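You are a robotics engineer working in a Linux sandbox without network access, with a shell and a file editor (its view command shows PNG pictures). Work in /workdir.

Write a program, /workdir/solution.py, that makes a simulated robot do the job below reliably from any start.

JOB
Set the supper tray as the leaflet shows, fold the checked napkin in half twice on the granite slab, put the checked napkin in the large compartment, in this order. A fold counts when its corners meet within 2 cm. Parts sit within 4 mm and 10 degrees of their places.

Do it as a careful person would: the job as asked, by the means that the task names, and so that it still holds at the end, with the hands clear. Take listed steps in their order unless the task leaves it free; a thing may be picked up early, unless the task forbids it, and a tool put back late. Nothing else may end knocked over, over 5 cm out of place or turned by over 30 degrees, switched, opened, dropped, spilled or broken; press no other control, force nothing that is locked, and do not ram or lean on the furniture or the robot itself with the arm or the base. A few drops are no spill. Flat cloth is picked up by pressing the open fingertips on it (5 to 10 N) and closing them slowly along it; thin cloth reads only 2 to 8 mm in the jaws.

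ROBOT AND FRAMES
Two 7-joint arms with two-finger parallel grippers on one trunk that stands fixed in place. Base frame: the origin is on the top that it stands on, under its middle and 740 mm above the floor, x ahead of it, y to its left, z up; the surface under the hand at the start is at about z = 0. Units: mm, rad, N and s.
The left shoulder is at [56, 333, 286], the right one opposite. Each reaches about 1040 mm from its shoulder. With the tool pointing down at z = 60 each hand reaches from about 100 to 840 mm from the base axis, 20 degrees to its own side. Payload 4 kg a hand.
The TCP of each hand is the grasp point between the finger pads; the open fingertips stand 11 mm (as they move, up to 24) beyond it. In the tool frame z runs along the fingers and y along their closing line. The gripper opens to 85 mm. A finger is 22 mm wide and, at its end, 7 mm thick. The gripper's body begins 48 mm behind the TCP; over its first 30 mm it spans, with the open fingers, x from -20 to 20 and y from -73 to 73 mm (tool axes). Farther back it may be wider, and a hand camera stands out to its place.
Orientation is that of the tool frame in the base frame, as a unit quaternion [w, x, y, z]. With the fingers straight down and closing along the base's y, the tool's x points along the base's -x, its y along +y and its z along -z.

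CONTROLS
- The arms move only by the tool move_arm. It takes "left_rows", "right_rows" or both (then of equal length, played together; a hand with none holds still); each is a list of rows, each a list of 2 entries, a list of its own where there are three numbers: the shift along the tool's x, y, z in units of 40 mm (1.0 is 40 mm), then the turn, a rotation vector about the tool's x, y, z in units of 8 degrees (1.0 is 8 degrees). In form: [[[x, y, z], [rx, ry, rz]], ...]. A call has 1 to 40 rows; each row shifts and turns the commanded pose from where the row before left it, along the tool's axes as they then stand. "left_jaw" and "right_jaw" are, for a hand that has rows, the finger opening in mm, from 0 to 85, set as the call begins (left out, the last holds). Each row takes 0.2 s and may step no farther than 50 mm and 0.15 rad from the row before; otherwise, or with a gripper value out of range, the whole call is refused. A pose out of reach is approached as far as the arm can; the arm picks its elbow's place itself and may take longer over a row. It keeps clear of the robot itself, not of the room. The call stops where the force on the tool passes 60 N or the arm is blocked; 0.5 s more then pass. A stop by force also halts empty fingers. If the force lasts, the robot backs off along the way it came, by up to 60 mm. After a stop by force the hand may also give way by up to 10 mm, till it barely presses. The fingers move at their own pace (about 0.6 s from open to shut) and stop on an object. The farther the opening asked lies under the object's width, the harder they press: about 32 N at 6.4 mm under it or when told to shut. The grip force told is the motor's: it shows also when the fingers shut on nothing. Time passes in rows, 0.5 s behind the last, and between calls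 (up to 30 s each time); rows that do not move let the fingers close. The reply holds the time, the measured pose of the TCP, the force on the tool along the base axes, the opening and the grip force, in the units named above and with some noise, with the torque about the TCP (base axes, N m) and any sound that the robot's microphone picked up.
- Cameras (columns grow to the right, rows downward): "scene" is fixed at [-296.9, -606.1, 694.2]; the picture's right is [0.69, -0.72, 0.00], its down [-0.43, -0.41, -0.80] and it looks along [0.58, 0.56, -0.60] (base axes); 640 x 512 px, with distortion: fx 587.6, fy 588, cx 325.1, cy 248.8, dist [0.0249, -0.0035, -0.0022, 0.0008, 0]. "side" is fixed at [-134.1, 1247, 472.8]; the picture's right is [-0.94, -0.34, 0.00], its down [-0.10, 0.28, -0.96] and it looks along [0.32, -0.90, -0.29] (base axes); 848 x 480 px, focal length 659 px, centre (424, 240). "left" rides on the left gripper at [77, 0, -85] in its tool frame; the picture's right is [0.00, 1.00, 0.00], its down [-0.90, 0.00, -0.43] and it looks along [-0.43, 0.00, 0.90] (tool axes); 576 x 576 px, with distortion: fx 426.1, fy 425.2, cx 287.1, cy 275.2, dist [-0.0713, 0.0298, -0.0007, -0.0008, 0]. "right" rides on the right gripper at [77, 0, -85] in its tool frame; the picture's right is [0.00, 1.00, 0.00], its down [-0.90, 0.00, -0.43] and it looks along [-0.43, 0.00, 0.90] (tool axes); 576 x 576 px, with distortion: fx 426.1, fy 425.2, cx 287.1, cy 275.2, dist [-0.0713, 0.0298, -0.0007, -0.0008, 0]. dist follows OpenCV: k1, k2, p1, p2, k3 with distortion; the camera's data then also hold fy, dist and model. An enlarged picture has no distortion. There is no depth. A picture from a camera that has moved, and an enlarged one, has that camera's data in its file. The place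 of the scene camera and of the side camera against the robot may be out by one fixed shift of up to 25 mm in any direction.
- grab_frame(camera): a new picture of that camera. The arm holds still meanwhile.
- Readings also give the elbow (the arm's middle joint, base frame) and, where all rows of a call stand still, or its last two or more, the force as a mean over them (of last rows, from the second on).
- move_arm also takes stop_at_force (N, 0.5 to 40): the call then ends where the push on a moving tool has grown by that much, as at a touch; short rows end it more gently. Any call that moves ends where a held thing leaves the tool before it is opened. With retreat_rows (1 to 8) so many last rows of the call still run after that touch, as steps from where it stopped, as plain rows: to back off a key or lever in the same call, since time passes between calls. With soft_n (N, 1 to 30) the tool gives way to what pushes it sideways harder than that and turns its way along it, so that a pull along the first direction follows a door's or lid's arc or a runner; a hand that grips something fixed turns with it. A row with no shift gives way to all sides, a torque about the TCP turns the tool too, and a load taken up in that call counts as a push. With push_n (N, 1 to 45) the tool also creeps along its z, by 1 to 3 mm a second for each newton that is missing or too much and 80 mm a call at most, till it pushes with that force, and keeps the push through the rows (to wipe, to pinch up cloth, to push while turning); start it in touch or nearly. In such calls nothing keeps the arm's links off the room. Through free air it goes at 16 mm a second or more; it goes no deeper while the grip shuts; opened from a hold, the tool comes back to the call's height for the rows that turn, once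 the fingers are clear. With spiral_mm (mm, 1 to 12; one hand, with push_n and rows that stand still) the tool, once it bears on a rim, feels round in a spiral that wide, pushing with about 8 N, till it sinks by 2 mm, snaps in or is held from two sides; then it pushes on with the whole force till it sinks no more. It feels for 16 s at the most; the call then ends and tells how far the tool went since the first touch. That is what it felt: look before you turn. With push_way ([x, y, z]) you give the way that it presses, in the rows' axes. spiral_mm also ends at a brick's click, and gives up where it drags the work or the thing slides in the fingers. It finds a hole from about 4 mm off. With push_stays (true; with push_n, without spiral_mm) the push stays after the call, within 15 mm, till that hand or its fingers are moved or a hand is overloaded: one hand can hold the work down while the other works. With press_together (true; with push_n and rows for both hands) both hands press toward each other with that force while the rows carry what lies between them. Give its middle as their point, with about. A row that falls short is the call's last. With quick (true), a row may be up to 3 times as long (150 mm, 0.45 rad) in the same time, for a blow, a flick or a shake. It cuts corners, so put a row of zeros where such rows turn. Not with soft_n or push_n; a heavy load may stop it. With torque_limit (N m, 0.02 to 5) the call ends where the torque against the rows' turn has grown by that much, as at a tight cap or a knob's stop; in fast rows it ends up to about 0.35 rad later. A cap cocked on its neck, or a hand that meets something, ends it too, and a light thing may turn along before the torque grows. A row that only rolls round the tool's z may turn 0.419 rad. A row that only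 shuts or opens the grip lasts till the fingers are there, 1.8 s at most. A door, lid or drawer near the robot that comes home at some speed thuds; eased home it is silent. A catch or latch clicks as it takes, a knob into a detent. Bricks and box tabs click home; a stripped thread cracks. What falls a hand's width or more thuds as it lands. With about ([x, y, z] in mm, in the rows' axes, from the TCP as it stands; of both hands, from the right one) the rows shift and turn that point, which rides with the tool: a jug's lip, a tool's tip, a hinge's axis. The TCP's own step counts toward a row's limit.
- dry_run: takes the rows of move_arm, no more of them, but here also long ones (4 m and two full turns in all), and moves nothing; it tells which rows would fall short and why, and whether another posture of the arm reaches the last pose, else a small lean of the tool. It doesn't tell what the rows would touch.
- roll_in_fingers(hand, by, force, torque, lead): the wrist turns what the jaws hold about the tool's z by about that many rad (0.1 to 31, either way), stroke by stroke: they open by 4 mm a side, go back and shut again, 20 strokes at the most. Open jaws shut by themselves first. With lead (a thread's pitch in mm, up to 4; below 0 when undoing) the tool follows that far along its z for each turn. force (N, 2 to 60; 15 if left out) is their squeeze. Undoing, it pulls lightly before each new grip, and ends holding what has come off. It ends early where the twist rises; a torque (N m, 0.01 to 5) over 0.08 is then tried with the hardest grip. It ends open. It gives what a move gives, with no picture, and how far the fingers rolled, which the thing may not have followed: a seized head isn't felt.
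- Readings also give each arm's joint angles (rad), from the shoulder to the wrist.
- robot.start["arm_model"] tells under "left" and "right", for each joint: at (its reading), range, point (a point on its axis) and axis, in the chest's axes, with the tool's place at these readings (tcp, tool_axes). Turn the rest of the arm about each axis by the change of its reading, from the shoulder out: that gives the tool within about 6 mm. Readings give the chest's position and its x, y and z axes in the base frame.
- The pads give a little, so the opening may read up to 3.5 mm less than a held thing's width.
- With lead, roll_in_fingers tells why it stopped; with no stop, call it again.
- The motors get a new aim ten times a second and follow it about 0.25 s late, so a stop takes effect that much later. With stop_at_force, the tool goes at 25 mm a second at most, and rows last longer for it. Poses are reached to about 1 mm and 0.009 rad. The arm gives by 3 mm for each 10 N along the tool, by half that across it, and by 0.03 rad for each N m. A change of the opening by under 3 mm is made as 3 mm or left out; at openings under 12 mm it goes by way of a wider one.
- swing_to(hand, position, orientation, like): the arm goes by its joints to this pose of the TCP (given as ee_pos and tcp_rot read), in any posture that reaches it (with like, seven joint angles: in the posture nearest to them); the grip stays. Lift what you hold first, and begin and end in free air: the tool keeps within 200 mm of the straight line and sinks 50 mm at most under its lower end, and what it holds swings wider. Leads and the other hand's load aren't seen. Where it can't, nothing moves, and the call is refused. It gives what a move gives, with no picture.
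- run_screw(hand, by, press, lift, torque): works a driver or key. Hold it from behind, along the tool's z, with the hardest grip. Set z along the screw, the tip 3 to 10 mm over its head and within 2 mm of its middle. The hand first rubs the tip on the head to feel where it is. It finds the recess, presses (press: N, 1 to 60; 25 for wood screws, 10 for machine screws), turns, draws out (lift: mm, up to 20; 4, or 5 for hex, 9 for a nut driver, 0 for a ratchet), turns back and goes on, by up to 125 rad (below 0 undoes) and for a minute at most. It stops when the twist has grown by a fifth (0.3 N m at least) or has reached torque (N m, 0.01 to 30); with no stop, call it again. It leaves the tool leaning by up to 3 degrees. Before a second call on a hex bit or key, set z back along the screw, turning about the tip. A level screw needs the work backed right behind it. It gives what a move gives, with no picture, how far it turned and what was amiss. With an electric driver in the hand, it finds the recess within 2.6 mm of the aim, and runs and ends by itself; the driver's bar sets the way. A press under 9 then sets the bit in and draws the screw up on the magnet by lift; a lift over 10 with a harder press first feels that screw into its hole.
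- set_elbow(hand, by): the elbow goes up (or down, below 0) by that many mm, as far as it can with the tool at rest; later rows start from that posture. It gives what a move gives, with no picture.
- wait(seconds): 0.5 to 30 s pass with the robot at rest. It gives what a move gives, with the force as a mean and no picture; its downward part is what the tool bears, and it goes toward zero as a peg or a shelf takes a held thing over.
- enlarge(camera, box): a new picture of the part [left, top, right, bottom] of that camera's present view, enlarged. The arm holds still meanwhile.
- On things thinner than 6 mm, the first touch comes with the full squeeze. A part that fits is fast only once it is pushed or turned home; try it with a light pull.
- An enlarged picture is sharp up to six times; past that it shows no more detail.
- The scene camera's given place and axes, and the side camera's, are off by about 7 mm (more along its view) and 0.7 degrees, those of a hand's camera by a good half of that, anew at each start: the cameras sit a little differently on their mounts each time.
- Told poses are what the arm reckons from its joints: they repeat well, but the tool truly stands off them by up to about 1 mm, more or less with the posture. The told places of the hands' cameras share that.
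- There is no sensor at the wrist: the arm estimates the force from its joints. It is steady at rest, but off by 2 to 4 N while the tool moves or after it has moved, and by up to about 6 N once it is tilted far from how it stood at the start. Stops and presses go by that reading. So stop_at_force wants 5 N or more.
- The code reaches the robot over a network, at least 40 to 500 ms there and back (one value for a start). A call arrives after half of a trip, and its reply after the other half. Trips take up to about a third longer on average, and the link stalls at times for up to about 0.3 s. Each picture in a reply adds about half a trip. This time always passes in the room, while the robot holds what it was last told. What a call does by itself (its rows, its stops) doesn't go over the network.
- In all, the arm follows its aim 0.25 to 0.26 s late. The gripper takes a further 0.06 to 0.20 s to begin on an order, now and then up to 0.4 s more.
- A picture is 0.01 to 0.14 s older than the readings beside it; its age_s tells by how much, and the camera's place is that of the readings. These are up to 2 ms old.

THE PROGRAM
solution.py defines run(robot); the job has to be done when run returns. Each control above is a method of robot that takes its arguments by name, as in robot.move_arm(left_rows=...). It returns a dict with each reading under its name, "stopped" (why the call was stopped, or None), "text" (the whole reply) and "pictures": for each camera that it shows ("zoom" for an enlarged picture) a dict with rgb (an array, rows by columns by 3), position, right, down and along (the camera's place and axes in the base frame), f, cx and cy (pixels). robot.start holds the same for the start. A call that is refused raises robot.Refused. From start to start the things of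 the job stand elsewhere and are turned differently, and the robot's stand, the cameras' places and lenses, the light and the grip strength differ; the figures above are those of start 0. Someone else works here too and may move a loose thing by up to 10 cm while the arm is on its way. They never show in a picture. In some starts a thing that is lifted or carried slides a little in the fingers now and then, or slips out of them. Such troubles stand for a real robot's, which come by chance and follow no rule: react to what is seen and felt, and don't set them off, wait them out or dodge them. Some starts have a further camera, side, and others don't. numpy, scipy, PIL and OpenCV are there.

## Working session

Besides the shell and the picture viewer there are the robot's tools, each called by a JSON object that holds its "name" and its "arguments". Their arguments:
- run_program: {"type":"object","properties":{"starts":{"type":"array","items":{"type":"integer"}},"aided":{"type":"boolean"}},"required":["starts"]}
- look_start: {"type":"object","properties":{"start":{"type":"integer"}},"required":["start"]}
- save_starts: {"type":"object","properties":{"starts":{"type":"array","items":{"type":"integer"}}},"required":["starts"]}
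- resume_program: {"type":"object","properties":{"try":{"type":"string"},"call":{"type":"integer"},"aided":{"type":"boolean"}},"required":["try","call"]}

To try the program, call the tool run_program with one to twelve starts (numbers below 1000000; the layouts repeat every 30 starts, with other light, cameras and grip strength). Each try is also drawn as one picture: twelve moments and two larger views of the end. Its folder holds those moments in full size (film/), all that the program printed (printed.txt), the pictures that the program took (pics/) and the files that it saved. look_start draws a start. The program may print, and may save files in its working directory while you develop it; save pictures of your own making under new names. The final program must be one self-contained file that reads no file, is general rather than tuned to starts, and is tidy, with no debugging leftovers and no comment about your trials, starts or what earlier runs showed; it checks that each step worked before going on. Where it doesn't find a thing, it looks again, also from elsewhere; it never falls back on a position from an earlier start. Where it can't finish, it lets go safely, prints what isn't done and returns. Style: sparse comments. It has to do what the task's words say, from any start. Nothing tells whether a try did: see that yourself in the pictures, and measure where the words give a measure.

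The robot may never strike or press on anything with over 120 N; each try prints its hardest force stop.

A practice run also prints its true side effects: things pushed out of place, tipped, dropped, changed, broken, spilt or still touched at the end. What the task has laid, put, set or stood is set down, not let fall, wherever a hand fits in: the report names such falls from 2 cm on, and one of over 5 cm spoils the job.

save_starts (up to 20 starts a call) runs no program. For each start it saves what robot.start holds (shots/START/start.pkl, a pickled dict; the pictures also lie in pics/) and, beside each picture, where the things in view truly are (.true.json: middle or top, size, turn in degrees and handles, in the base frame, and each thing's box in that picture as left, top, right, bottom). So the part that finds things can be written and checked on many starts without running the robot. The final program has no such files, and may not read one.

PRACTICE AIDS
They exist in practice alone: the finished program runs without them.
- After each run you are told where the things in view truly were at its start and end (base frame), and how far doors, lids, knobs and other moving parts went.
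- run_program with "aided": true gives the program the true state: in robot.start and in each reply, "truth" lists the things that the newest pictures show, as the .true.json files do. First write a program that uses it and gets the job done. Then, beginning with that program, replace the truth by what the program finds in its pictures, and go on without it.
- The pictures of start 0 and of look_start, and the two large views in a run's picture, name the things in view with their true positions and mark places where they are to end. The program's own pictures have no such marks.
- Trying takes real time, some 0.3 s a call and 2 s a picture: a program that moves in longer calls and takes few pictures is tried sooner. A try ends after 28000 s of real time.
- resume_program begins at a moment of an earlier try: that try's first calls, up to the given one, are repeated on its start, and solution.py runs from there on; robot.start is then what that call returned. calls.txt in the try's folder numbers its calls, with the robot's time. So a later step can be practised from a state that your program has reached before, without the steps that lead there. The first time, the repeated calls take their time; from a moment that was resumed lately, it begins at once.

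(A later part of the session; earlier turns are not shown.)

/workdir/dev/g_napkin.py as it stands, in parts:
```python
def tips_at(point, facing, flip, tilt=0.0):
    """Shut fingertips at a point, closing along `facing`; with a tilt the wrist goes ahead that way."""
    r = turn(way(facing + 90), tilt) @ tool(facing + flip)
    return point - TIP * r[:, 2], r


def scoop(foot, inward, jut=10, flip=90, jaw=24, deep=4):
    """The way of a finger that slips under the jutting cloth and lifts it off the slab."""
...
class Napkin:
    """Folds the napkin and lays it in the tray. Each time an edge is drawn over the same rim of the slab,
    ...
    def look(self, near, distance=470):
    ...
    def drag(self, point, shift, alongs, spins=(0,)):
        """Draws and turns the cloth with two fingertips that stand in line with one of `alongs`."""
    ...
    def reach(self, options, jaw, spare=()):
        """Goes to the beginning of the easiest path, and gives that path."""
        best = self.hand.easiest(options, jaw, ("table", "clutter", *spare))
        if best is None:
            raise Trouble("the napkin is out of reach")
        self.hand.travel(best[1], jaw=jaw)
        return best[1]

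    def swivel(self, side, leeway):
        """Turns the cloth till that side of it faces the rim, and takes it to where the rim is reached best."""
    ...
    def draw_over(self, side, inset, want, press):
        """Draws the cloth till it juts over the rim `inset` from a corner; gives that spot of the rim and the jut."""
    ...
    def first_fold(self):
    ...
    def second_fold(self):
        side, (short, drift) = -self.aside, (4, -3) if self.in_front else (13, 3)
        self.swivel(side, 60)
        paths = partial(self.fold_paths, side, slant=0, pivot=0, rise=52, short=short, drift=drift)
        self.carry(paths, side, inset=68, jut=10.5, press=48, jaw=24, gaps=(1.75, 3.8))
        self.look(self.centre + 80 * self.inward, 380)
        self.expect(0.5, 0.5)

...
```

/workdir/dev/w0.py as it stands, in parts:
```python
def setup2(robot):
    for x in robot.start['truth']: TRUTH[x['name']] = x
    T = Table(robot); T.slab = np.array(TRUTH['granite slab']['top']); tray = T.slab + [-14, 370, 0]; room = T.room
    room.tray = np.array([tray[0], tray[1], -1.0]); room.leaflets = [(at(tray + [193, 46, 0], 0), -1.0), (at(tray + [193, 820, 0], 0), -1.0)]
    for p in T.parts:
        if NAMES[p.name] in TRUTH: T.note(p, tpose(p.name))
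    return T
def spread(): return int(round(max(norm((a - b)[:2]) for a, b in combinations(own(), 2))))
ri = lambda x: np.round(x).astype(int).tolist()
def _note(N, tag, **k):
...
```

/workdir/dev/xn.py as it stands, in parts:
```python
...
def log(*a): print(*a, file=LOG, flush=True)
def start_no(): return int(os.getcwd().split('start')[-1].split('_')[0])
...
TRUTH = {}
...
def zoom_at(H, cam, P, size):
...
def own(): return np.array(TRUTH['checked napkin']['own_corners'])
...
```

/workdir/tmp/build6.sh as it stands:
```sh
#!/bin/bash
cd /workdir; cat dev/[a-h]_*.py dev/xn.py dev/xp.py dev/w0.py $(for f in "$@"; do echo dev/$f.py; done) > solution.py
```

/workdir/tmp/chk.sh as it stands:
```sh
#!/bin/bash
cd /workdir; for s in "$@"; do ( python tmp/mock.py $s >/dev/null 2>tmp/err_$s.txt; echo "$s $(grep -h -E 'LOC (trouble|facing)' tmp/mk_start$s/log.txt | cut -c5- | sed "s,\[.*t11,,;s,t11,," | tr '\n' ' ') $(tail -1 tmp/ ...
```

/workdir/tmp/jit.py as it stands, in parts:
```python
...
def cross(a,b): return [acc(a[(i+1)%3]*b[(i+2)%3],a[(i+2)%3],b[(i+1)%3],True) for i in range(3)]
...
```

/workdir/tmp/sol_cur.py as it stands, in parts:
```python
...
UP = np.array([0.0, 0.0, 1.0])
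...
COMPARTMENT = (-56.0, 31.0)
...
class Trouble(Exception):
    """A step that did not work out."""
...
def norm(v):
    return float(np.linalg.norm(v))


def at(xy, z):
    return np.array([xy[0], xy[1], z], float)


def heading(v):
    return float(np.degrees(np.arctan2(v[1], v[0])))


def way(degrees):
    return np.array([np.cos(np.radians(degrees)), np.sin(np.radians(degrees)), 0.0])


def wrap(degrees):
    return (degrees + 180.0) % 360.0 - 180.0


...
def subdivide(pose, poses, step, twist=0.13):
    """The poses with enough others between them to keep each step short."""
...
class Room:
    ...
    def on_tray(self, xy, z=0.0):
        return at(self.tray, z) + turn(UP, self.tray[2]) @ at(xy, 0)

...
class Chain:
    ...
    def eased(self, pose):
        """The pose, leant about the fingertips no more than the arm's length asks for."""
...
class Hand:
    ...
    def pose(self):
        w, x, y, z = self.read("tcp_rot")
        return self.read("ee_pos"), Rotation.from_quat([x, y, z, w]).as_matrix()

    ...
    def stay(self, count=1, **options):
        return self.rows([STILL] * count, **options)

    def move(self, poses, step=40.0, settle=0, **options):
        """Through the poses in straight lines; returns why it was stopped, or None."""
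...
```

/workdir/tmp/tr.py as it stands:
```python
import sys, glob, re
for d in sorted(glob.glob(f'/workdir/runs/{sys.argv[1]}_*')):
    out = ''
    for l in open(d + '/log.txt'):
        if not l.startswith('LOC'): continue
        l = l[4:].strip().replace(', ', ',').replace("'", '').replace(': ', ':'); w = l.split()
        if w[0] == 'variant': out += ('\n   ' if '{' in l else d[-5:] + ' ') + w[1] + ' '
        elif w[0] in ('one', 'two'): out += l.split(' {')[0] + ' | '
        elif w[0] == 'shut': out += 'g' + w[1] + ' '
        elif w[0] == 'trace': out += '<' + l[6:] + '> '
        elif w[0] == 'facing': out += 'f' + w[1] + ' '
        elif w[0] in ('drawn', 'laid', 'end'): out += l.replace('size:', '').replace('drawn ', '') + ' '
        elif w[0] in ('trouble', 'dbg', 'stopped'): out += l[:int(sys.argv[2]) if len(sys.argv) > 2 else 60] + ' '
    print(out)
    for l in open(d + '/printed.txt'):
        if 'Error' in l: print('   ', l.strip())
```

{"name": "run_program", "arguments": {"starts": [13681,13713,13763,13770,13802,13843,13867,13896,13924,13961,13985,14018], "aided": true}}

```text
start 13681: the program ran to its end; ended at 173 s after 78 calls; force stops 0; side effects: none; picture: runs/058_start13681/film.png
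truly, at the start (base frame, mm): soup cup middle [119.0, -215.0, 34.0], turned -61.0 degrees; soup cup cover middle [304.0, -238.0, 17.0], turned -103.0 degrees; salt pot middle [503.0, -54.0, 27.0], turned 155.0 degrees; pepper pot middle [505.0, -152.0, 27.0], turned -71.0 degrees; relish dish middle [434.0, -202.0, 16.0], turned -82.0 degrees; beech soup spoon middle [233.0, -122.0, 7.0], turned -121.0 degrees; checked napkin middle [371.0, -806.0, 8.0], its own corners [[209.0, -634.0, 9.0], [202.0, -958.0, 9.0], [525.0, -972.0, 9.0], [532.0, -648.0, 9.0]], 100% lying open; granite slab top [371.0, -806.0, 8.0], turned -91.0 degrees; large compartment top [301.0, -404.0, 6.0], turned -91.0 degrees; supper tray middle [357.0, -435.0, 9.0], turned -91.0 degrees; leaflet middle [646.0, -390.0, 133.0], turned -91.0 degrees; empanada middle [422.0, 59.0, 23.0], turned -88.0 degrees; empanada middle [340.0, 60.0, 23.0], turned -97.0 degrees; walnut board middle [340.0, 60.0, 6.0], turned -91.0 degrees; empanada middle [258.0, 61.0, 23.0], turned -86.0 degrees
truly, at the end (base frame, mm): soup cup middle [119.0, -215.0, 34.0], turned -61.0 degrees; soup cup cover middle [304.0, -238.0, 17.0], turned -103.0 degrees; salt pot middle [503.0, -54.0, 27.0], turned 155.0 degrees; pepper pot middle [505.0, -152.0, 27.0], turned -71.0 degrees; relish dish middle [434.0, -202.0, 16.0], turned -82.0 degrees; beech soup spoon middle [233.0, -122.0, 7.0], turned -121.0 degrees; checked napkin middle [291.0, -807.0, 12.0], its own corners [[178.0, -812.0, 9.0], [182.0, -803.0, 9.0], [182.0, -803.0, 10.0], [243.0, -712.0, 20.0]], 31% lying open; granite slab top [371.0, -806.0, 8.0], turned -91.0 degrees; large compartment top [301.0, -404.0, 6.0], turned -91.0 degrees; supper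 tray middle [357.0, -435.0, 9.0], turned -91.0 degrees
truly, parts that move: white pizza box lid flap turns from 90 (shut) to 0 (open) degrees: 0 at the start, 0 to 0 on the way, 0 at the end; white pizza box lid turns from 90 (shut) to 0 (open) degrees: 0 at the start, 0 to 0 on the way, 0 at the end; white pizza box right lid wing turns from 90 (shut) to 0 (open) degrees: 0 at the start, 0 to 0 on the way, 0 at the end; white pizza box back wall turns from 90 (shut) to 0 (open) degrees: -0 at the start, -0 to -0 on the way, -0 at the end; white pizza box right back ear turns from 90 (shut) to 0 (open) degrees: 0 at the start, 0 to 0 on the way, 0 at the end

start 13713: the program ran to its end; ended at 312 s after 128 calls; force stops 0; side effects: none; picture: runs/058_start13713/film.png
truly, at the start (base frame, mm): soup cup middle [98.0, -72.0, 34.0], turned -141.0 degrees; soup cup cover middle [260.0, -11.0, 17.0], turned -125.0 degrees; salt pot middle [429.0, 120.0, 27.0], turned 133.0 degrees; pepper pot middle [475.0, 150.0, 27.0], turned -144.0 degrees; relish dish middle [401.0, -43.0, 16.0], turned -117.0 degrees; beech soup spoon middle [228.0, 78.0, 7.0], turned -80.0 degrees; checked napkin middle [371.0, -594.0, 8.0], its own corners [[209.0, -422.0, 9.0], [202.0, -746.0, 9.0], [525.0, -759.0, 9.0], [532.0, -436.0, 9.0]], 100% lying open; granite slab top [371.0, -593.0, 8.0], turned -91.0 degrees; large compartment top [301.0, -192.0, 6.0], turned -91.0 degrees; supper tray middle [357.0, -223.0, 9.0], turned -91.0 degrees; leaflet middle [646.0, -178.0, 133.0], turned -91.0 degrees; empanada middle [422.0, 271.0, 23.0], turned -88.0 degrees; empanada middle [340.0, 272.0, 23.0], turned -97.0 degrees; walnut board middle [340.0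, 272.0, 6.0], turned -91.0 degrees
truly, at the end (base frame, mm): soup cup middle [98.0, -72.0, 34.0], turned -141.0 degrees; soup cup cover middle [260.0, -11.0, 17.0], turned -125.0 degrees; salt pot middle [429.0, 120.0, 27.0], turned 133.0 degrees; pepper pot middle [475.0, 150.0, 27.0], turned -144.0 degrees; relish dish middle [401.0, -43.0, 16.0], turned -117.0 degrees; beech soup spoon middle [228.0, 78.0, 7.0], turned -80.0 degrees; checked napkin middle [285.0, -198.0, 11.0], its own corners [[218.0, -279.0, 7.0], [227.0, -270.0, 25.0], [228.0, -269.0, 25.0], [237.0, -248.0, 7.0]], 28% lying open; granite slab top [371.0, -593.0, 8.0], turned -91.0 degrees; large compartment top [301.0, -192.0, 6.0], turned -91.0 degrees; supper tray middle [357.0, -223.0, 9.0], turned -91.0 degrees; leaflet middle [646.0, -178.0, 133.0], turned -91.0 degrees; white pizza box left back ear middle [241.0, 707.0, 2.0], turned to 0.0 degrees (shut 90.0, open 0.0)
truly, parts that move: white pizza box left back ear turns from 90 (shut) to 0 (open) degrees: 0 at the start, 0 to 0 on the way, 0 at the end

start 13763: the program ran to its end; ended at 261 s after 115 calls; force stops 0; side effects: none; picture: runs/058_start13763/film.png
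truly, at the start (base frame, mm): soup cup middle [100.0, 68.0, 34.0], turned -82.0 degrees; soup cup cover middle [263.0, 34.0, 17.0], turned -61.0 degrees; salt pot middle [514.0, 137.0, 27.0], turned 87.0 degrees; pepper pot middle [450.0, 173.0, 27.0], turned 61.0 degrees; relish dish middle [419.0, 83.0, 16.0], turned -73.0 degrees; beech soup spoon middle [273.0, 144.0, 7.0], turned -67.0 degrees; checked napkin middle [371.0, -524.0, 8.0], its own corners [[209.0, -352.0, 9.0], [202.0, -675.0, 9.0], [525.0, -689.0, 9.0], [532.0, -365.0, 9.0]], 100% lying open; granite slab top [371.0, -523.0, 8.0], turned -91.0 degrees; large compartment top [301.0, -122.0, 6.0], turned -91.0 degrees; leaflet middle [646.0, -107.0, 133.0], turned -91.0 degrees; supper tray middle [357.0, -152.0, 9.0], turned -91.0 degrees
truly, at the end (base frame, mm): soup cup middle [100.0, 68.0, 34.0], turned -82.0 degrees; soup cup cover middle [263.0, 34.0, 17.0], turned -61.0 degrees; salt pot middle [514.0, 137.0, 27.0], turned 87.0 degrees; pepper pot middle [450.0, 173.0, 27.0], turned 61.0 degrees; relish dish middle [419.0, 83.0, 16.0], turned -73.0 degrees; beech soup spoon middle [273.0, 144.0, 7.0], turned -67.0 degrees; checked napkin middle [326.0, -601.0, 12.0], its own corners [[351.0, -695.0, 18.0], [348.0, -684.0, 9.0], [353.0, -673.0, 9.0], [365.0, -661.0, 9.0]], 26% lying open; granite slab top [371.0, -523.0, 8.0], turned -91.0 degrees; large compartment top [301.0, -122.0, 6.0], turned -91.0 degrees
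truly, parts that move: white pizza box left back ear turns from 90 (shut) to 0 (open) degrees: 0 at the start, 0 to 0 on the way, 0 at the end; white pizza box left side turns from 90 (shut) to 0 (open) degrees: 0 at the start, 0 to 0 on the way, 0 at the end; white pizza box back wall turns from 90 (shut) to 0 (open) degrees: -0 at the start, -0 to -0 on the way, -0 at the end; white pizza box left lid wing turns from 90 (shut) to 0 (open) degrees: 0 at the start, 0 to 0 on the way, 0 at the end; white pizza box lid turns from 90 (shut) to 0 (open) degrees: 0 at the start, 0 to 0 on the way, 0 at the end; white pizza box left front ear turns from 90 (shut) to 0 (open) degrees: -0 at the start, -0 to -0 on the way, -0 at the end

start 13770: the program ran to its end; ended at 235 s after 99 calls; force stops 0; side effects: none; picture: runs/058_start13770/film.png
truly, at the start (base frame, mm): soup cup middle [277.0, 378.0, 34.0], turned -109.0 degrees; soup cup cover middle [344.0, 318.0, 17.0], turned -93.0 degrees; salt pot middle [447.0, 454.0, 27.0], turned 125.0 degrees; pepper pot middle [530.0, 531.0, 27.0], turned -140.0 degrees; relish dish middle [460.0, 334.0, 16.0], turned -91.0 degrees; beech soup spoon middle [193.0, 418.0, 7.0], turned -59.0 degrees; checked napkin middle [371.0, -241.0, 8.0], its own corners [[209.0, -69.0, 9.0], [202.0, -392.0, 9.0], [525.0, -406.0, 9.0], [532.0, -82.0, 9.0]], 100% lying open; granite slab top [371.0, -240.0, 8.0], turned -91.0 degrees; large compartment top [301.0, 161.0, 6.0], turned -91.0 degrees; leaflet middle [646.0, 176.0, 133.0], turned -91.0 degrees; supper tray middle [357.0, 130.0, 9.0], turned -91.0 degrees; empanada middle [422.0, 624.0, 23.0], turned -88.0 degrees; empanada middle [340.0,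 626.0, 23.0], turned -97.0 degrees; walnut board middle [340.0, 626.0, 6.0], turned -91.0 degrees
truly, at the end (base frame, mm): soup cup middle [277.0, 378.0, 34.0], turned -109.0 degrees; soup cup cover middle [344.0, 318.0, 17.0], turned -93.0 degrees; salt pot middle [447.0, 454.0, 27.0], turned 125.0 degrees; pepper pot middle [530.0, 531.0, 27.0], turned -140.0 degrees; relish dish middle [460.0, 334.0, 16.0], turned -91.0 degrees; beech soup spoon middle [193.0, 418.0, 7.0], turned -59.0 degrees; checked napkin middle [393.0, -310.0, 13.0], its own corners [[436.0, -406.0, 9.0], [427.0, -405.0, 9.0], [427.0, -400.0, 9.0], [421.0, -340.0, 9.0]], 27% lying open; granite slab top [371.0, -240.0, 8.0], turned -91.0 degrees; large compartment top [301.0, 161.0, 6.0], turned -91.0 degrees

start 13802: the program ran to its end; ended at 213 s after 102 calls; force stops 0; side effects: none; picture: runs/058_start13802/film.png
truly, at the start (base frame, mm): soup cup middle [270.0, 428.0, 34.0], turned -118.0 degrees; soup cup cover middle [388.0, 401.0, 17.0], turned -88.0 degrees; salt pot middle [488.0, 572.0, 27.0], turned 119.0 degrees; pepper pot middle [584.0, 579.0, 27.0], turned -162.0 degrees; relish dish middle [500.0, 486.0, 16.0], turned -52.0 degrees; beech soup spoon middle [170.0, 454.0, 7.0], turned -52.0 degrees; checked napkin middle [371.0, -170.0, 8.0], its own corners [[209.0, 2.0, 9.0], [202.0, -322.0, 9.0], [525.0, -335.0, 9.0], [532.0, -12.0, 9.0]], 100% lying open; granite slab top [371.0, -169.0, 8.0], turned -91.0 degrees; large compartment top [301.0, 232.0, 6.0], turned -91.0 degrees; empanada middle [422.0, 695.0, 23.0], turned -88.0 degrees; empanada middle [340.0, 696.0, 23.0], turned -97.0 degrees; walnut board middle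 [340.0, 696.0, 6.0], turned -91.0 degrees; empanada middle [258.0, 698.0, 23.0], turned -86.0 degrees; supper tray middle [357.0, 201.0, 9.0], turned -91.0 degrees; white pizza box inner wall middle [352.0, 834.0, 2.0], turned to 0.0 degrees (shut 90.0, open 0.0); leaflet middle [646.0, 247.0, 133.0], turned -91.0 degrees
truly, at the end (base frame, mm): soup cup middle [270.0, 428.0, 34.0], turned -118.0 degrees; soup cup cover middle [388.0, 401.0, 17.0], turned -88.0 degrees; salt pot middle [488.0, 572.0, 27.0], turned 119.0 degrees; pepper pot middle [584.0, 579.0, 27.0], turned -162.0 degrees; relish dish middle [500.0, 486.0, 16.0], turned -52.0 degrees; beech soup spoon middle [170.0, 454.0, 7.0], turned -52.0 degrees; checked napkin middle [398.0, -249.0, 12.0], its own corners [[410.0, -348.0, 25.0], [405.0, -345.0, 22.0], [412.0, -336.0, 9.0], [412.0, -302.0, 9.0]], 27% lying open; granite slab top [371.0, -169.0, 8.0], turned -91.0 degrees; large compartment top [301.0, 232.0, 6.0], turned -91.0 degrees; empanada middle [258.0, 698.0, 23.0], turned -86.0 degrees
truly, parts that move: white pizza box inner wall turns from 90 (shut) to 0 (open) degrees: 0 at the start, 0 to 0 on the way, 0 at the end

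start 13843: the program ran to its end; ended at 336 s after 157 calls; force stops 0; side effects: none; picture: runs/058_start13843/film.png
truly, at the start (base frame, mm): soup cup middle [270.0, 349.0, 34.0], turned -82.0 degrees; soup cup cover middle [416.0, 380.0, 17.0], turned -92.0 degrees; salt pot middle [472.0, 497.0, 27.0], turned 49.0 degrees; pepper pot middle [510.0, 434.0, 27.0], turned -59.0 degrees; relish dish middle [536.0, 542.0, 16.0], turned -54.0 degrees; beech soup spoon middle [328.0, 483.0, 7.0], turned -88.0 degrees; checked napkin middle [407.0, -205.0, 8.0], its own corners [[244.0, -33.0, 9.0], [237.0, -357.0, 9.0], [560.0, -370.0, 9.0], [567.0, -47.0, 9.0]], 100% lying open; granite slab top [406.0, -205.0, 8.0], turned -91.0 degrees; large compartment top [336.0, 197.0, 6.0], turned -91.0 degrees; empanada middle [293.0, 662.0, 23.0], turned -86.0 degrees; empanada middle [375.0, 661.0, 23.0], turned -97.0 degrees; white pizza box left front ear middle [272.0, 854.0, 2.0], turned to -0.0 degrees (shut 90.0, open 0.0); white pizza box inner wall middle [387.0, 799.0, 2.0], turned to 0.0 degrees (shut 90.0, open 0.0); walnut board middle [375.0, 661.0, 6.0], turned -91.0 degrees; white pizza box wall top middle [388.0, 826.0, 2.0], turned to -0.0 degrees (shut 90.0, open 0.0); white pizza box front wall middle [388.0, 853.0, 2.0], turned to -0.0 degrees (shut 90.0, open 0.0)
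truly, at the end (base frame, mm): soup cup middle [270.0, 349.0, 34.0], turned -82.0 degrees; soup cup cover middle [416.0, 380.0, 17.0], turned -92.0 degrees; salt pot middle [472.0, 497.0, 27.0], turned 49.0 degrees; pepper pot middle [510.0, 434.0, 27.0], turned -59.0 degrees; relish dish middle [536.0, 542.0, 16.0], turned -54.0 degrees; beech soup spoon middle [328.0, 483.0, 7.0], turned -88.0 degrees; checked napkin middle [344.0, 189.0, 13.0], its own corners [[411.0, 140.0, 12.0], [396.0, 136.0, 15.0], [407.0, 157.0, 8.0], [402.0, 150.0, 7.0]], 24% lying open; granite slab top [406.0, -205.0, 8.0], turned -91.0 degrees; large compartment top [336.0, 197.0, 6.0], turned -91.0 degrees; supper tray middle [392.0, 166.0, 9.0], turned -91.0 degrees; leaflet middle [682.0, 233.0, 133.0], turned -91.0 degrees
truly, parts that move: white pizza box left front ear turns from 90 (shut) to 0 (open) degrees: -0 at the start, -0 to -0 on the way, -0 at the end; white pizza box inner wall turns from 90 (shut) to 0 (open) degrees: 0 at the start, 0 to 0 on the way, 0 at the end; white pizza box wall top turns from 90 (shut) to 0 (open) degrees: -0 at the start, -0 to -0 on the way, -0 at the end; white pizza box front wall turns from 90 (shut) to 0 (open) degrees: -0 at the start, -0 to -0 on the way, -0 at the end

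start 13867: the program ran to its end; ended at 292 s after 129 calls; force stops 0; side effects: none; picture: runs/058_start13867/film.png
truly, at the start (base frame, mm): soup cup middle [195.0, 393.0, 34.0], turned -91.0 degrees; soup cup cover middle [359.0, 448.0, 17.0], turned -61.0 degrees; salt pot middle [471.0, 526.0, 27.0], turned -104.0 degrees; pepper pot middle [545.0, 609.0, 27.0], turned -119.0 degrees; relish dish middle [511.0, 457.0, 16.0], turned -95.0 degrees; beech soup spoon middle [264.0, 553.0, 7.0], turned -97.0 degrees; checked napkin middle [407.0, -135.0, 8.0], its own corners [[244.0, 37.0, 9.0], [237.0, -286.0, 9.0], [560.0, -300.0, 9.0], [567.0, 24.0, 9.0]], 100% lying open; granite slab top [406.0, -134.0, 8.0], turned -91.0 degrees; large compartment top [336.0, 267.0, 6.0], turned -91.0 degrees; supper tray middle [392.0, 236.0, 9.0], turned -91.0 degrees; leaflet middle [682.0, 282.0, 133.0], turned -91.0 degrees; empanada middle [457.0, 730.0, 23.0], turned -88.0 degrees; empanada middle [375.0, 732.0, 23.0], turned -97.0 degrees; walnut board middle [375.0, 732.0, 6.0], turned -91.0 degrees; empanada middle [293.0, 733.0, 23.0], turned -86.0 degrees
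truly, at the end (base frame, mm): soup cup middle [195.0, 393.0, 34.0], turned -91.0 degrees; soup cup cover middle [359.0, 448.0, 17.0], turned -61.0 degrees; salt pot middle [471.0, 526.0, 27.0], turned -104.0 degrees; pepper pot middle [545.0, 609.0, 27.0], turned -119.0 degrees; relish dish middle [511.0, 457.0, 16.0], turned -95.0 degrees; beech soup spoon middle [264.0, 553.0, 7.0], turned -97.0 degrees; checked napkin middle [414.0, -205.0, 13.0], its own corners [[418.0, -297.0, 10.0], [419.0, -293.0, 12.0], [424.0, -301.0, 9.0], [439.0, -248.0, 9.0]], 26% lying open; granite slab top [406.0, -134.0, 8.0], turned -91.0 degrees; large compartment top [336.0, 267.0, 6.0], turned -91.0 degrees

start 13896: the program ran to its end; ended at 230 s after 93 calls; force stops 0; side effects: none; picture: runs/058_start13896/film.png
truly, at the start (base frame, mm): soup cup middle [106.0, -219.0, 34.0], turned -32.0 degrees; soup cup cover middle [248.0, -190.0, 17.0], turned -114.0 degrees; salt pot middle [501.0, -48.0, 27.0], turned 130.0 degrees; pepper pot middle [455.0, -117.0, 27.0], turned -36.0 degrees; relish dish middle [396.0, -270.0, 16.0], turned -95.0 degrees; beech soup spoon middle [216.0, -116.0, 7.0], turned -87.0 degrees; checked napkin middle [371.0, -806.0, 8.0], its own corners [[209.0, -634.0, 9.0], [202.0, -958.0, 9.0], [525.0, -972.0, 9.0], [532.0, -648.0, 9.0]], 100% lying open; granite slab top [371.0, -806.0, 8.0], turned -91.0 degrees; large compartment top [301.0, -404.0, 6.0], turned -91.0 degrees; supper tray middle [357.0, -435.0, 9.0], turned -91.0 degrees; empanada middle [422.0, 59.0, 23.0], turned -88.0 degrees; leaflet middle [646.0, -390.0, 133.0], turned -91.0 degrees; empanada middle [340.0, 60.0, 23.0], turned -97.0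 degrees; walnut board middle [340.0, 60.0, 6.0], turned -91.0 degrees; empanada middle [258.0, 61.0, 23.0], turned -86.0 degrees; white pizza box inner wall middle [352.0, 198.0, 2.0], turned to 0.0 degrees (shut 90.0, open 0.0)
truly, at the end (base frame, mm): soup cup middle [106.0, -219.0, 34.0], turned -32.0 degrees; soup cup cover middle [248.0, -190.0, 17.0], turned -114.0 degrees; salt pot middle [501.0, -48.0, 27.0], turned 130.0 degrees; pepper pot middle [455.0, -117.0, 27.0], turned -36.0 degrees; relish dish middle [396.0, -270.0, 16.0], turned -95.0 degrees; beech soup spoon middle [216.0, -116.0, 7.0], turned -87.0 degrees; checked napkin middle [280.0, -816.0, 13.0], its own corners [[176.0, -817.0, 9.0], [179.0, -815.0, 10.0], [180.0, -815.0, 11.0], [223.0, -811.0, 9.0]], 27% lying open; granite slab top [371.0, -806.0, 8.0], turned -91.0 degrees; large compartment top [301.0, -404.0, 6.0], turned -91.0 degrees; supper tray middle [357.0, -435.0, 9.0], turned -91.0 degrees
truly, parts that move: white pizza box inner wall turns from 90 (shut) to 0 (open) degrees: 0 at the start, 0 to 0 on the way, 0 at the end; white pizza box lid flap turns from 90 (shut) to 0 (open) degrees: 0 at the start, 0 to 0 on the way, 0 at the end; white pizza box left lid wing turns from 90 (shut) to 0 (open) degrees: 0 at the start, 0 to 0 on the way, 0 at the end; white pizza box lid turns from 90 (shut) to 0 (open) degrees: 0 at the start, 0 to 0 on the way, 0 at the end; white pizza box left back ear turns from 90 (shut) to 0 (open) degrees: 0 at the start, 0 to 0 on the way, 0 at the end

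start 13924: the program ran to its end; ended at 243 s after 110 calls; force stops 0; side effects: none; picture: runs/058_start13924/film.png
truly, at the start (base frame, mm): soup cup middle [143.0, 6.0, 34.0], turned -72.0 degrees; soup cup cover middle [373.0, -22.0, 17.0], turned -105.0 degrees; salt pot middle [442.0, 121.0, 27.0], turned -176.0 degrees; pepper pot middle [480.0, 65.0, 27.0], turned 71.0 degrees; relish dish middle [505.0, 169.0, 16.0], turned 58.0 degrees; beech soup spoon middle [283.0, 100.0, 7.0], turned -77.0 degrees; checked napkin middle [371.0, -594.0, 8.0], its own corners [[209.0, -422.0, 9.0], [202.0, -746.0, 9.0], [525.0, -759.0, 9.0], [532.0, -436.0, 9.0]], 100% lying open; granite slab top [371.0, -593.0, 8.0], turned -91.0 degrees; large compartment top [301.0, -192.0, 6.0], turned -91.0 degrees; supper tray middle [357.0, -223.0, 9.0], turned -91.0 degrees; leaflet middle [646.0, -178.0, 133.0], turned -91.0 degrees; empanada middle [422.0, 271.0, 23.0], turned -88.0 degrees; empanada middle [340.0, 272.0, 23.0], turned -97.0 degrees; walnut board middle [340.0, 272.0, 6.0], turned -91.0 degrees; empanada middle [258.0, 273.0, 23.0], turned -86.0 degrees
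truly, at the end (base frame, mm): soup cup middle [143.0, 6.0, 34.0], turned -72.0 degrees; soup cup cover middle [373.0, -22.0, 17.0], turned -105.0 degrees; salt pot middle [442.0, 121.0, 27.0], turned -176.0 degrees; pepper pot middle [480.0, 65.0, 27.0], turned 71.0 degrees; relish dish middle [505.0, 169.0, 16.0], turned 58.0 degrees; beech soup spoon middle [283.0, 100.0, 7.0], turned -77.0 degrees; checked napkin middle [292.0, -647.0, 14.0], its own corners [[174.0, -643.0, 9.0], [179.0, -644.0, 10.0], [190.0, -627.0, 10.0], [267.0, -581.0, 9.0]], 31% lying open; granite slab top [371.0, -593.0, 8.0], turned -91.0 degrees; large compartment top [301.0, -192.0, 6.0], turned -91.0 degrees; supper tray middle [357.0, -223.0, 9.0], turned -91.0 degrees
truly, parts that move: white pizza box back wall turns from 90 (shut) to 0 (open) degrees: -0 at the start, -0 to -0 on the way, -0 at the end; white pizza box left lid wing turns from 90 (shut) to 0 (open) degrees: 0 at the start, 0 to 0 on the way, 0 at the end; white pizza box lid turns from 90 (shut) to 0 (open) degrees: 0 at the start, 0 to 0 on the way, 0 at the end; white pizza box right back ear turns from 90 (shut) to 0 (open) degrees: 0 at the start, 0 to 0 on the way, 0 at the end; white pizza box right side turns from 90 (shut) to 0 (open) degrees: 0 at the start, 0 to 0 on the way, 0 at the end; white pizza box front wall turns from 90 (shut) to 0 (open) degrees: -0 at the start, -0 to -0 on the way, -0 at the end

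start 13961: the program ran to its end; ended at 263 s after 124 calls; force stops 0; side effects: none; picture: runs/058_start13961/film.png
truly, at the start (base frame, mm): soup cup middle [253.0, 339.0, 34.0], turned -119.0 degrees; soup cup cover middle [339.0, 319.0, 17.0], turned -109.0 degrees; salt pot middle [505.0, 434.0, 27.0], turned -8.0 degrees; pepper pot middle [489.0, 507.0, 27.0], turned -145.0 degrees; relish dish middle [418.0, 375.0, 16.0], turned -66.0 degrees; beech soup spoon middle [153.0, 444.0, 7.0], turned -118.0 degrees; checked napkin middle [371.0, -241.0, 8.0], its own corners [[209.0, -69.0, 9.0], [202.0, -392.0, 9.0], [525.0, -406.0, 9.0], [532.0, -82.0, 9.0]], 100% lying open; granite slab top [371.0, -240.0, 8.0], turned -91.0 degrees; large compartment top [301.0, 161.0, 6.0], turned -91.0 degrees; supper tray middle [357.0, 130.0, 9.0], turned -91.0 degrees; leaflet middle [646.0, 176.0, 133.0], turned -91.0 degrees; empanada middle [422.0, 624.0, 23.0], turned -88.0 degrees; empanada middle [340.0, 626.0, 23.0], turned -97.0 degrees
truly, at the end (base frame, mm): soup cup middle [253.0, 339.0, 34.0], turned -119.0 degrees; soup cup cover middle [339.0, 319.0, 17.0], turned -109.0 degrees; salt pot middle [505.0, 434.0, 27.0], turned -8.0 degrees; pepper pot middle [489.0, 507.0, 27.0], turned -145.0 degrees; relish dish middle [418.0, 375.0, 16.0], turned -66.0 degrees; beech soup spoon middle [153.0, 444.0, 7.0], turned -118.0 degrees; checked napkin middle [304.0, 162.0, 10.0], its own corners [[390.0, 121.0, 16.0], [387.0, 119.0, 11.0], [394.0, 117.0, 7.0], [376.0, 125.0, 7.0]], 27% lying open; granite slab top [371.0, -240.0, 8.0], turned -91.0 degrees; large compartment top [301.0, 161.0, 6.0], turned -91.0 degrees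; supper tray middle [357.0, 130.0, 9.0], turned -91.0 degrees; leaflet middle [646.0, 176.0, 133.0], turned -91.0 degrees

start 13985: the program ran to its end; ended at 220 s after 96 calls; force stops 0; side effects: none; picture: runs/058_start13985/film.png
truly, at the start (base frame, mm): soup cup middle [110.0, -59.0, 34.0], turned 23.0 degrees; soup cup cover middle [252.0, 16.0, 17.0], turned -70.0 degrees; salt pot middle [445.0, 111.0, 27.0], turned 111.0 degrees; pepper pot middle [484.0, 57.0, 27.0], turned -123.0 degrees; relish dish middle [511.0, 169.0, 16.0], turned 139.0 degrees; beech soup spoon middle [249.0, 84.0, 7.0], turned -122.0 degrees; checked napkin middle [371.0, -594.0, 8.0], its own corners [[209.0, -422.0, 9.0], [202.0, -746.0, 9.0], [525.0, -759.0, 9.0], [532.0, -436.0, 9.0]], 100% lying open; granite slab top [371.0, -593.0, 8.0], turned -91.0 degrees; large compartment top [301.0, -192.0, 6.0], turned -91.0 degrees; leaflet middle [646.0, -178.0, 133.0], turned -91.0 degrees; supper tray middle [357.0, -223.0, 9.0], turned -91.0 degrees
truly, at the end (base frame, mm): soup cup middle [110.0, -59.0, 34.0], turned 23.0 degrees; soup cup cover middle [252.0, 16.0, 17.0], turned -70.0 degrees; salt pot middle [445.0, 111.0, 27.0], turned 111.0 degrees; pepper pot middle [484.0, 57.0, 27.0], turned -123.0 degrees; relish dish middle [511.0, 169.0, 16.0], turned 139.0 degrees; beech soup spoon middle [249.0, 84.0, 7.0], turned -122.0 degrees; checked napkin middle [279.0, -653.0, 12.0], its own corners [[172.0, -630.0, 8.0], [183.0, -636.0, 16.0], [191.0, -638.0, 16.0], [219.0, -635.0, 9.0]], 28% lying open; granite slab top [371.0, -593.0, 8.0], turned -91.0 degrees; large compartment top [301.0, -192.0, 6.0], turned -91.0 degrees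; supper tray middle [357.0, -223.0, 9.0], turned -91.0 degrees; white pizza box left back ear middle [241.0, 707.0, 2.0], turned to 0.0 degrees (shut 90.0, open 0.0)
truly, parts that move: white pizza box back wall turns from 90 (shut) to 0 (open) degrees: -0 at the start, -0 to -0 on the way, -0 at the end; white pizza box left back ear turns from 90 (shut) to 0 (open) degrees: 0 at the start, 0 to 0 on the way, 0 at the end; white pizza box lid turns from 90 (shut) to 0 (open) degrees: 0 at the start, 0 to 0 on the way, 0 at the end; white pizza box left lid wing turns from 90 (shut) to 0 (open) degrees: 0 at the start, 0 to 0 on the way, 0 at the end; white pizza box left side turns from 90 (shut) to 0 (open) degrees: 0 at the start, 0 to 0 on the way, 0 at the end; white pizza box right back ear turns from 90 (shut) to 0 (open) degrees: 0 at the start, 0 to 0 on the way, 0 at the end

start 14018: the program ran to its end; ended at 212 s after 92 calls; force stops 0; side effects: none; picture: runs/058_start14018/film.png
truly, at the start (base frame, mm): soup cup middle [174.0, 412.0, 34.0], turned -91.0 degrees; soup cup cover middle [348.0, 394.0, 17.0], turned -99.0 degrees; salt pot middle [452.0, 499.0, 27.0], turned -144.0 degrees; pepper pot middle [536.0, 554.0, 27.0], turned -92.0 degrees; relish dish middle [460.0, 404.0, 16.0], turned -91.0 degrees; beech soup spoon middle [333.0, 525.0, 7.0], turned -67.0 degrees; checked napkin middle [371.0, -170.0, 8.0], its own corners [[209.0, 2.0, 9.0], [202.0, -322.0, 9.0], [525.0, -335.0, 9.0], [532.0, -12.0, 9.0]], 100% lying open; granite slab top [371.0, -169.0, 8.0], turned -91.0 degrees; large compartment top [301.0, 232.0, 6.0], turned -91.0 degrees; supper tray middle [357.0, 201.0, 9.0], turned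 -91.0 degrees; empanada middle [422.0, 695.0, 23.0], turned -88.0 degrees; empanada middle [340.0, 696.0, 23.0], turned -97.0 degrees; leaflet middle [646.0, 247.0, 133.0], turned -91.0 degrees; walnut board middle [340.0, 696.0, 6.0], turned -91.0 degrees; empanada middle [258.0, 698.0, 23.0], turned -86.0 degrees
truly, at the end (base frame, mm): soup cup middle [174.0, 412.0, 34.0], turned -91.0 degrees; soup cup cover middle [348.0, 394.0, 17.0], turned -99.0 degrees; salt pot middle [452.0, 499.0, 27.0], turned -144.0 degrees; pepper pot middle [536.0, 554.0, 27.0], turned -92.0 degrees; relish dish middle [460.0, 404.0, 16.0], turned -91.0 degrees; beech soup spoon middle [333.0, 525.0, 7.0], turned -67.0 degrees; checked napkin middle [405.0, -247.0, 13.0], its own corners [[424.0, -337.0, 11.0], [418.0, -338.0, 11.0], [416.0, -339.0, 9.0], [425.0, -294.0, 9.0]], 26% lying open; granite slab top [371.0, -169.0, 8.0], turned -91.0 degrees; large compartment top [301.0, 232.0, 6.0], turned -91.0 degrees; empanada middle [258.0, 698.0, 23.0], turned -86.0 degrees
```

```bash
cd /workdir; sed -i "s/elif w\[0\] == 'facing'/elif w[0] == 'drag': out += 'd'\n        elif w[0] == 'facing'/" tmp/tr.py; python tmp/tr.py 058; ls runs/058_start13961/pics | grep zoom | head -30
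```

```text
13681 1 dg1.5 one [1,9] [1,7] t24 | ddg2.0 two [-3,-2] [6,0] [-5,2] sp 11 t50 | d
   {jut:16,zoom:1} [1,4] [-4,-3] [5,3] sp 11 t39 {jut:14.4,true:[(10,11),(9,10),(14,10),(5,9)]} f179 g2.4 laid [0,0] [-4,-9] [60,92] sp 119 t40 {off:[11,-5],yaw:35,[182,164]} 
13713 3 dg1.7 one [-2,6] [4,3] t25 | ddg1.9 two [-2,1] [4,-4] [0,1] sp 8 t34 | d
   {jut:22,zoom:1} [2,0] [-5,0] [1,0] sp 7 t34 {jut:21.6,true:[(18,10),(16,10),(23,8),(17,7)]} f179 g3.1 laid [2,1] [0,1] [0,1] sp 2 t35 {off:[21,2],yaw:45,[158,161]} 
   {jut:28} dd[3,1] [1,0] [2,1] sp 3 t35 {jut:27.4,true:[(28,9),(25,8),(27,5),(26,1)]} f179 g3.1 laid [2,0] [-4,0] [15,3] sp 19 t36 {off:[12,-1],yaw:-41,[159,164]} 
   {jut:16,zoom:1} d[4,0] [-1,-1] [33,2] sp 34 t36 {jut:12.8,true:[(13,11),(9,10),(14,3),(-20,9)]} f-133 g3.1 laid [-1,-1] [-10,-10] [9,21] sp 36 t29 {off:[18,-8],yaw:9,[162,166]} 
13763 23 dg1.6 one [-1,9] [-3,8] t26 | ddg1.9 two [-4,3] [-2,-2] [-11,-7] sp 13 t31 | d
   {jut:28,zoom:1} [4,1] [0,3] [4,14] sp 15 t33 {jut:24.9,true:[(25,10),(21,9),(25,7),(21,6)]} f-91 g8.0 d[4,-4] [5,-3] [28,8] sp 29 t34 {jut:31.8,true:[(42,4),(38,1),(37,1),(14,1)]} f-91 g3.2 laid [1,-1] [3,0] [31,7] sp 32 t36 {off:[4,3],yaw:-29,[160,159]} 
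   {jut:16} d[5,-1] [6,0] [30,9] sp 32 t36 {jut:12.7,true:[(22,12),(17,4),(16,5),(-9,9)]} f-91 g3.5 laid [11,-3] [22,2] [34,13] sp 37 t34 {off:[10,-3],yaw:-26,[160,159]} 
13770 0 dg1.6 one [-3,4] [8,1] t26 | ddg2.0 two [2,5] [3,2] [-2,9] sp 9 t31 | d
   {jut:16,zoom:1} [0,-5] [-2,-3] [5,-8] sp 9 t32 {jut:14.5,true:[(34,2),(34,2),(36,1),(29,1)]} f-91 g3.2 laid [1,-8] [4,-13] [9,-19] sp 21 t32 {off:[7,4],yaw:-24,[156,159]} 
   {jut:22} d[1,-8] [5,-12] [9,-17] sp 19 t32 {jut:18.6,true:[(42,1),(41,2),(37,1),(33,1)]} f-91 g3.6 laid [1,-9] [6,-9] [66,-16] sp 68 t33 {off:[0,2],yaw:-22,[159,159]} 
13802 2 dg1.6 one [-7,5] [0,2] t25 | dddg2.0 two [-2,9] [1,3] [-4,1] sp 9 t30 | d
   {jut:22,zoom:1} [7,-5] [1,-4] [3,0] sp 9 t30 {jut:21.8,true:[(19,9),(12,10),(18,8),(16,7)]} f-90 g3.2 laid [6,-5] [4,-3] [24,6] sp 25 t30 {off:[19,5],yaw:-43,[161,160]} 
   {jut:28} d[6,-5] [6,-3] [28,6] sp 29 t30 {jut:26.8,true:[(35,8),(29,9),(29,1),(7,1)]} f-91 g3.6 laid [3,-5] [12,2] [46,1] sp 46 t28 {off:[9,6],yaw:-38,[161,159]} 
13843 13 ddg1.6 one [-2,6] [2,5] t26 | ddg2.1 two [-1,6] [-2,0] [-8,1] sp 9 t32 | d
   {jut:28,zoom:1} d[3,-5] [2,-1] [9,1] sp 9 t32 {jut:25.8,true:[(52,2),(49,1),(50,1),(43,1)]} f-91 g2.3 [2,-7] [4,-7] [3,3] sp 10 t32 {jut:32.5,true:[(57,1),(55,2),(53,1),(53,1)]} f-91 g3.6 laid [18,-18] [24,-15] [32,13] sp 35 t40 {off:[-6,5],yaw:-20,[149,157]} 
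   {jut:16} d[20,-14] [27,-11] [29,19] sp 35 t40 {jut:15.2,true:[(31,9),(11,8),(4,8),(2,9)]} f-91 g2.9 laid [25,-12] [23,-9] [22,-18] sp 28 t37 {off:[-1,-7],yaw:-14,[149,159]} 
   {jut:22,zoom:1} dd[28,-2] [32,5] [34,-3] sp 34 t47 {jut:24.7,true:[(22,11),(-6,17),(-10,9),(-12,9)]} f-46 g3.1 laid [-4,-15] [17,-4] [10,-9] sp 24 t35 {off:[13,0],yaw:14,[158,146]} 
13867 7 dg1.7 one [-2,6] [0,6] t26 | ddg2.1 two [-2,5] [1,3] [-6,0] sp 8 t31 | d
   {jut:16,zoom:1} d[5,-3] [1,-4] [6,2] sp 8 t31 {jut:14.9,true:[(29,8),(24,8),(28,6),(23,4)]} f-91 g3.1 laid [5,-1] [10,5] [24,14] sp 28 t30 {off:[13,4],yaw:-34,[157,160]} 
   {jut:22} ddd[4,0] [6,4] [30,17] sp 34 t26 {jut:22.3,true:[(21,23),(17,21),(15,8),(-9,9)]} f-91 g2.3 d[5,-2] [7,-2] [1,13] sp 16 t26 {jut:30.2,true:[(40,9),(35,9),(33,1),(39,1)]} f-91 g4.0 laid [4,1] [-4,6] [49,20] sp 55 t29 {off:[2,-1],yaw:-38,[159,162]} 
13896 6 dg1.5 one [0,7] [4,5] t25 | ddg2.1 two [0,0] [7,-6] [1,-1] sp 9 t65 | d
   {jut:22,zoom:1} [0,0] [-10,1] [-1,1] sp 10 t51 {jut:20.8,true:[(12,11),(12,10),(22,8),(13,7)]} f179 g10.5 d[1,-2] [4,0] [22,0] sp 22 t48 {jut:26.6,true:[(24,14),(23,13),(20,1),(2,1)]} f179 g3.6 laid [-1,0] [-4,-2] [43,5] sp 47 t43 {off:[21,3],yaw:-44,[162,159]} 
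13924 4 dddg1.5 one [0,4] [10,2] t27 | ddg2.0 two [14,7] [14,0] [15,20] sp 25 t37 | d
   {jut:28,zoom:1} [-5,-14] [-10,-9] [2,-24] sp 24 t38 {jut:24.8,true:[(15,10),(20,9),(25,7),(13,7)]} f179 g2.9 laid [-5,-16] [-7,-15] [3,-26] sp 26 t37 {off:[17,3],yaw:-45,[162,159]} 
   {jut:16} d[-6,-16] [-7,-15] [2,-27] sp 27 t37 {jut:15.2,true:[(7,11),(12,11),(13,5),(4,8)]} f179 g2.9 laid [-11,-17] [-16,-16] [76,47] sp 112 t36 {off:[8,0],yaw:32,[196,156]} 
13961 11 dg1.6 one [-4,8] [-3,7] t25 | ddg2.0 two [-5,5] [-1,3] [-8,-3] sp 9 t30 | d
   {jut:16,zoom:1} [7,-2] [3,-3] [4,7] sp 10 t31 {jut:19.5,true:[(17,10),(10,10),(15,9),(13,6)]} f-91 g3.2 laid [7,-1] [4,-5] [26,2] sp 26 t34 {off:[17,-2],yaw:-41,[159,158]} 
   {jut:22} d[7,-1] [6,-3] [25,6] sp 26 t34 {jut:25.4,true:[(26,6),(19,7),(20,1),(1,1)]} f-92 g4.0 laid [6,-2] [5,-8] [15,1] sp 15 t30 {off:[14,5],yaw:41,[161,157]} 
   {jut:28,zoom:1} d[5,-4] [3,-8] [29,-1] sp 29 t30 {jut:27.4,true:[(34,10),(29,9),(31,1),(5,1)]} f-46 g3.2 laid [-2,-3] [-4,4] [4,-14] sp 20 t27 {off:[2,2],yaw:19,[158,163]} 
13985 5 dg1.7 one [5,8] [4,7] t25 | ddg1.9 two [-1,-6] [8,-10] [-3,-6] sp 13 t36 | d
   {jut:22,zoom:1} [-3,5] [-13,3] [-2,7] sp 13 t38 {jut:22.9,true:[(10,11),(13,10),(23,8),(12,7)]} f179 g2.9 laid [-6,3] [-14,2] [15,8] sp 30 t31 {off:[23,0],yaw:44,[164,161]} 
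   {jut:28} d[-5,3] [-11,2] [16,8] sp 28 t31 {jut:26.6,true:[(12,12),(18,10),(24,1),(-3,9)]} f180 g3.1 laid [-8,2] [-19,8] [28,3] sp 47 t31 {off:[21,9],yaw:35,[168,162]} 
14018 8 dg1.7 one [-4,6] [-1,5] t26 | ddg1.9 two [-4,5] [1,1] [-7,-4] sp 9 t29 | dstopped stopped in row 2 (right hand):the held thing left th 
   {jut:28,zoom:1} [7,-1] [0,-2] [3,7] sp 9 t29 {jut:27.9,true:[(27,9),(21,9),(28,7),(24,4)]} f-91 g9.1 d[1,-2] [0,-3] [35,-2] sp 35 t32 {jut:33.6,true:[(37,1),(36,2),(37,1),(2,1)]} f-91 g3.6 laid [-1,-6] [-2,-8] [43,0] sp 46 t29 {off:[8,6],yaw:-32,[161,158]} 
090_zoom.json
090_zoom.png
092_zoom.json
092_zoom.png
094_zoom.json
094_zoom.png
096_zoom.json
096_zoom.png
099_zoom.json
099_zoom.png
140_zoom.json
140_zoom.png
143_zoom.json
143_zoom.png
145_zoom.json
145_zoom.png
147_zoom.json
147_zoom.png
149_zoom.json
149_zoom.png
```

```bash
cd /workdir; cat > dev/w5.py <<'E'
TUNE = dict(jut=14, deep=12, jaw=40, press=48, high=255, zoom=0, land=54, inset=50, edge=4)
_drag = Napkin.drag
def _drag2(N, *a, **k):
    log('LOC drag'); return _drag(N, *a, **k)
Napkin.drag = _drag2
def lay3(self, box, facings, foot, jut):
    chain, inward, options = self.hand.chain, self.inward, []
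    offset = (foot - self.centre) @ np.cross(UP, -inward); high = TUNE['high']
    for facing, flip, lean in product(facings, (90, -90), (28, 18, 8)):
        end = box + (81 - jut - TUNE['deep'] + 2) * way(facing) + offset * way(facing + 90)
        lift = [chain.eased(tips_at(at(foot + far * inward, z), heading(-inward), flip, tilt)) for far, z, tilt in ((15, 60, 35), (45, 120, 20), (90, 195, 0), (110, high, 0))]
        down = [chain.eased(tips_at(at(end - far * way(facing), z + box[2]), facing, flip, min(tilt, lean))) for far, z, tilt in ((190, high, 0), (190, 190, 0), (150, 148, 0), (80, 72, 5), (40, 40, 12), (12, 22, 22), (0, 14, 28))]
        if min(norm((p - chain.base)[:2]) for p, _ in subdivide(lift[-1], down, 40)) > 190:
            options.append((abs(wrap(facing - heading(-inward))) / 400 + (28 - lean) / 60, scoop(foot, inward, jut, -flip, TUNE['jaw'], TUNE['deep']) + lift + down))
    C = own()[self.order][[2, 0, 1, 3]]
    _note(self, 'drawn', jut=round(float(jut), 1), true=[(int(round((self.rim - c) @ inward)), int(round(c[2]))) for c in C]); self.C0 = own()
    return options
def transport(N, side, box, facings):
    hand, jaw = N.hand, TUNE['jaw']
    for more in (0, 4, -3):
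        path = N.reach(lay3(N, box, facings, *N.draw_over(side, TUNE['inset'], TUNE['jut'] + more, TUNE['press'])), jaw, ('tray',))
        hand.move(path[1:2], step=15, settle=1); hand.move(path[2:5], step=3); hand.stay(jaw=0); log('LOC shut', hand.gap)
        if 2.45 < hand.gap < 4.2: break
        hand.stay(jaw=jaw); hand.move(path[3::-1], step=6); N.drag(N.centre, 25 * N.inward, [np.cross(UP, N.inward)]); N.look(N.centre, 420)
    else: raise Trouble('no grip')
    if TUNE['zoom']:
        for a, b in ((5, 9), (9, 11), (11, 13), (13, 14), (14, 17)):
            hand.move(path[a:b], step=25); TAG[0] = 'z'; zoom_at(hand, 'scene', at(hand.pose[0], max(hand.pose[0][2] - 80, 30)), 330)
    else: hand.move(path[5:], step=25)
    hand.stay(jaw=22); p, r = hand.pose
    hand.move([(p + 8 * UP - 12 * r[:, 2], r), (p + 70 * UP - 25 * r[:, 2], r)], step=25)
    N.look(box, 330); f = way(heading(path[-1][0] - path[-6][0])); off = at(TRUTH['checked napkin']['centre'], 0) - box
    _note(N, 'laid', off=ri([off @ f, off @ np.cross(UP, f)]), yaw=ri((N.outline.yaw - N.room.tray[2] + 45) % 90 - 45), size=ri(N.outline.size))
def series(N, variants):
    base = dict(TUNE); TUNE.update(variants[0])
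    if TUNE['edge'] == 3: N.swivel(N.inward, 80); side = N.aside
    else: N.swivel(-N.aside, 80); side = -N.aside
    for i, v in enumerate(variants):
        TUNE.clear(); TUNE.update(base); TUNE.update(v); log('LOC variant', {k: x for k, x in v.items() if k != 'zoom'})
        box = at(N.centre, 2); box += (110 - (box - N.rim) @ N.inward) * N.inward
        if i < len(variants) - 1: transport(N, side, box, [heading(-N.inward)])
        else: transport(N, side, N.room.on_tray(COMPARTMENT), N.room.tray[2] + np.array([90, 0, -90]))
        if not os.environ.get('MOCK') and (spread() > 30 or N.outline.size.min() < 140): return
def run(robot):
    T = setup2(robot); N = Napkin(T); log('LOC variant', start_no() % 30); i = (start_no() - 13680) // 30 % 12
    j, s = (11, 14, 17), (42, 52, 62)
    try: N.first_fold(); N.second_fold(); series(N, [dict(jut=j[(i + k) % 3], inset=s[(i // 3 + k) % 3], zoom=k != 1) for k in range(3)])
    except Trouble as e: log('LOC trouble', e)
E
bash tmp/build6.sh w5; bash tmp/chk.sh 14041 14073 14123 14130 14162 14203 14227
```

```text
14041 facing 179 facing 179 facing -91  
14073 facing 179 facing 179 facing -91  
14130 facing -91 facing -91 facing -91  
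14123 facing -91 facing -91 facing -90  
14162 facing -91 facing -91 facing -91  
14203 facing -91 facing -91 facing -91  
14227 facing -91 facing -91 facing -90  
```

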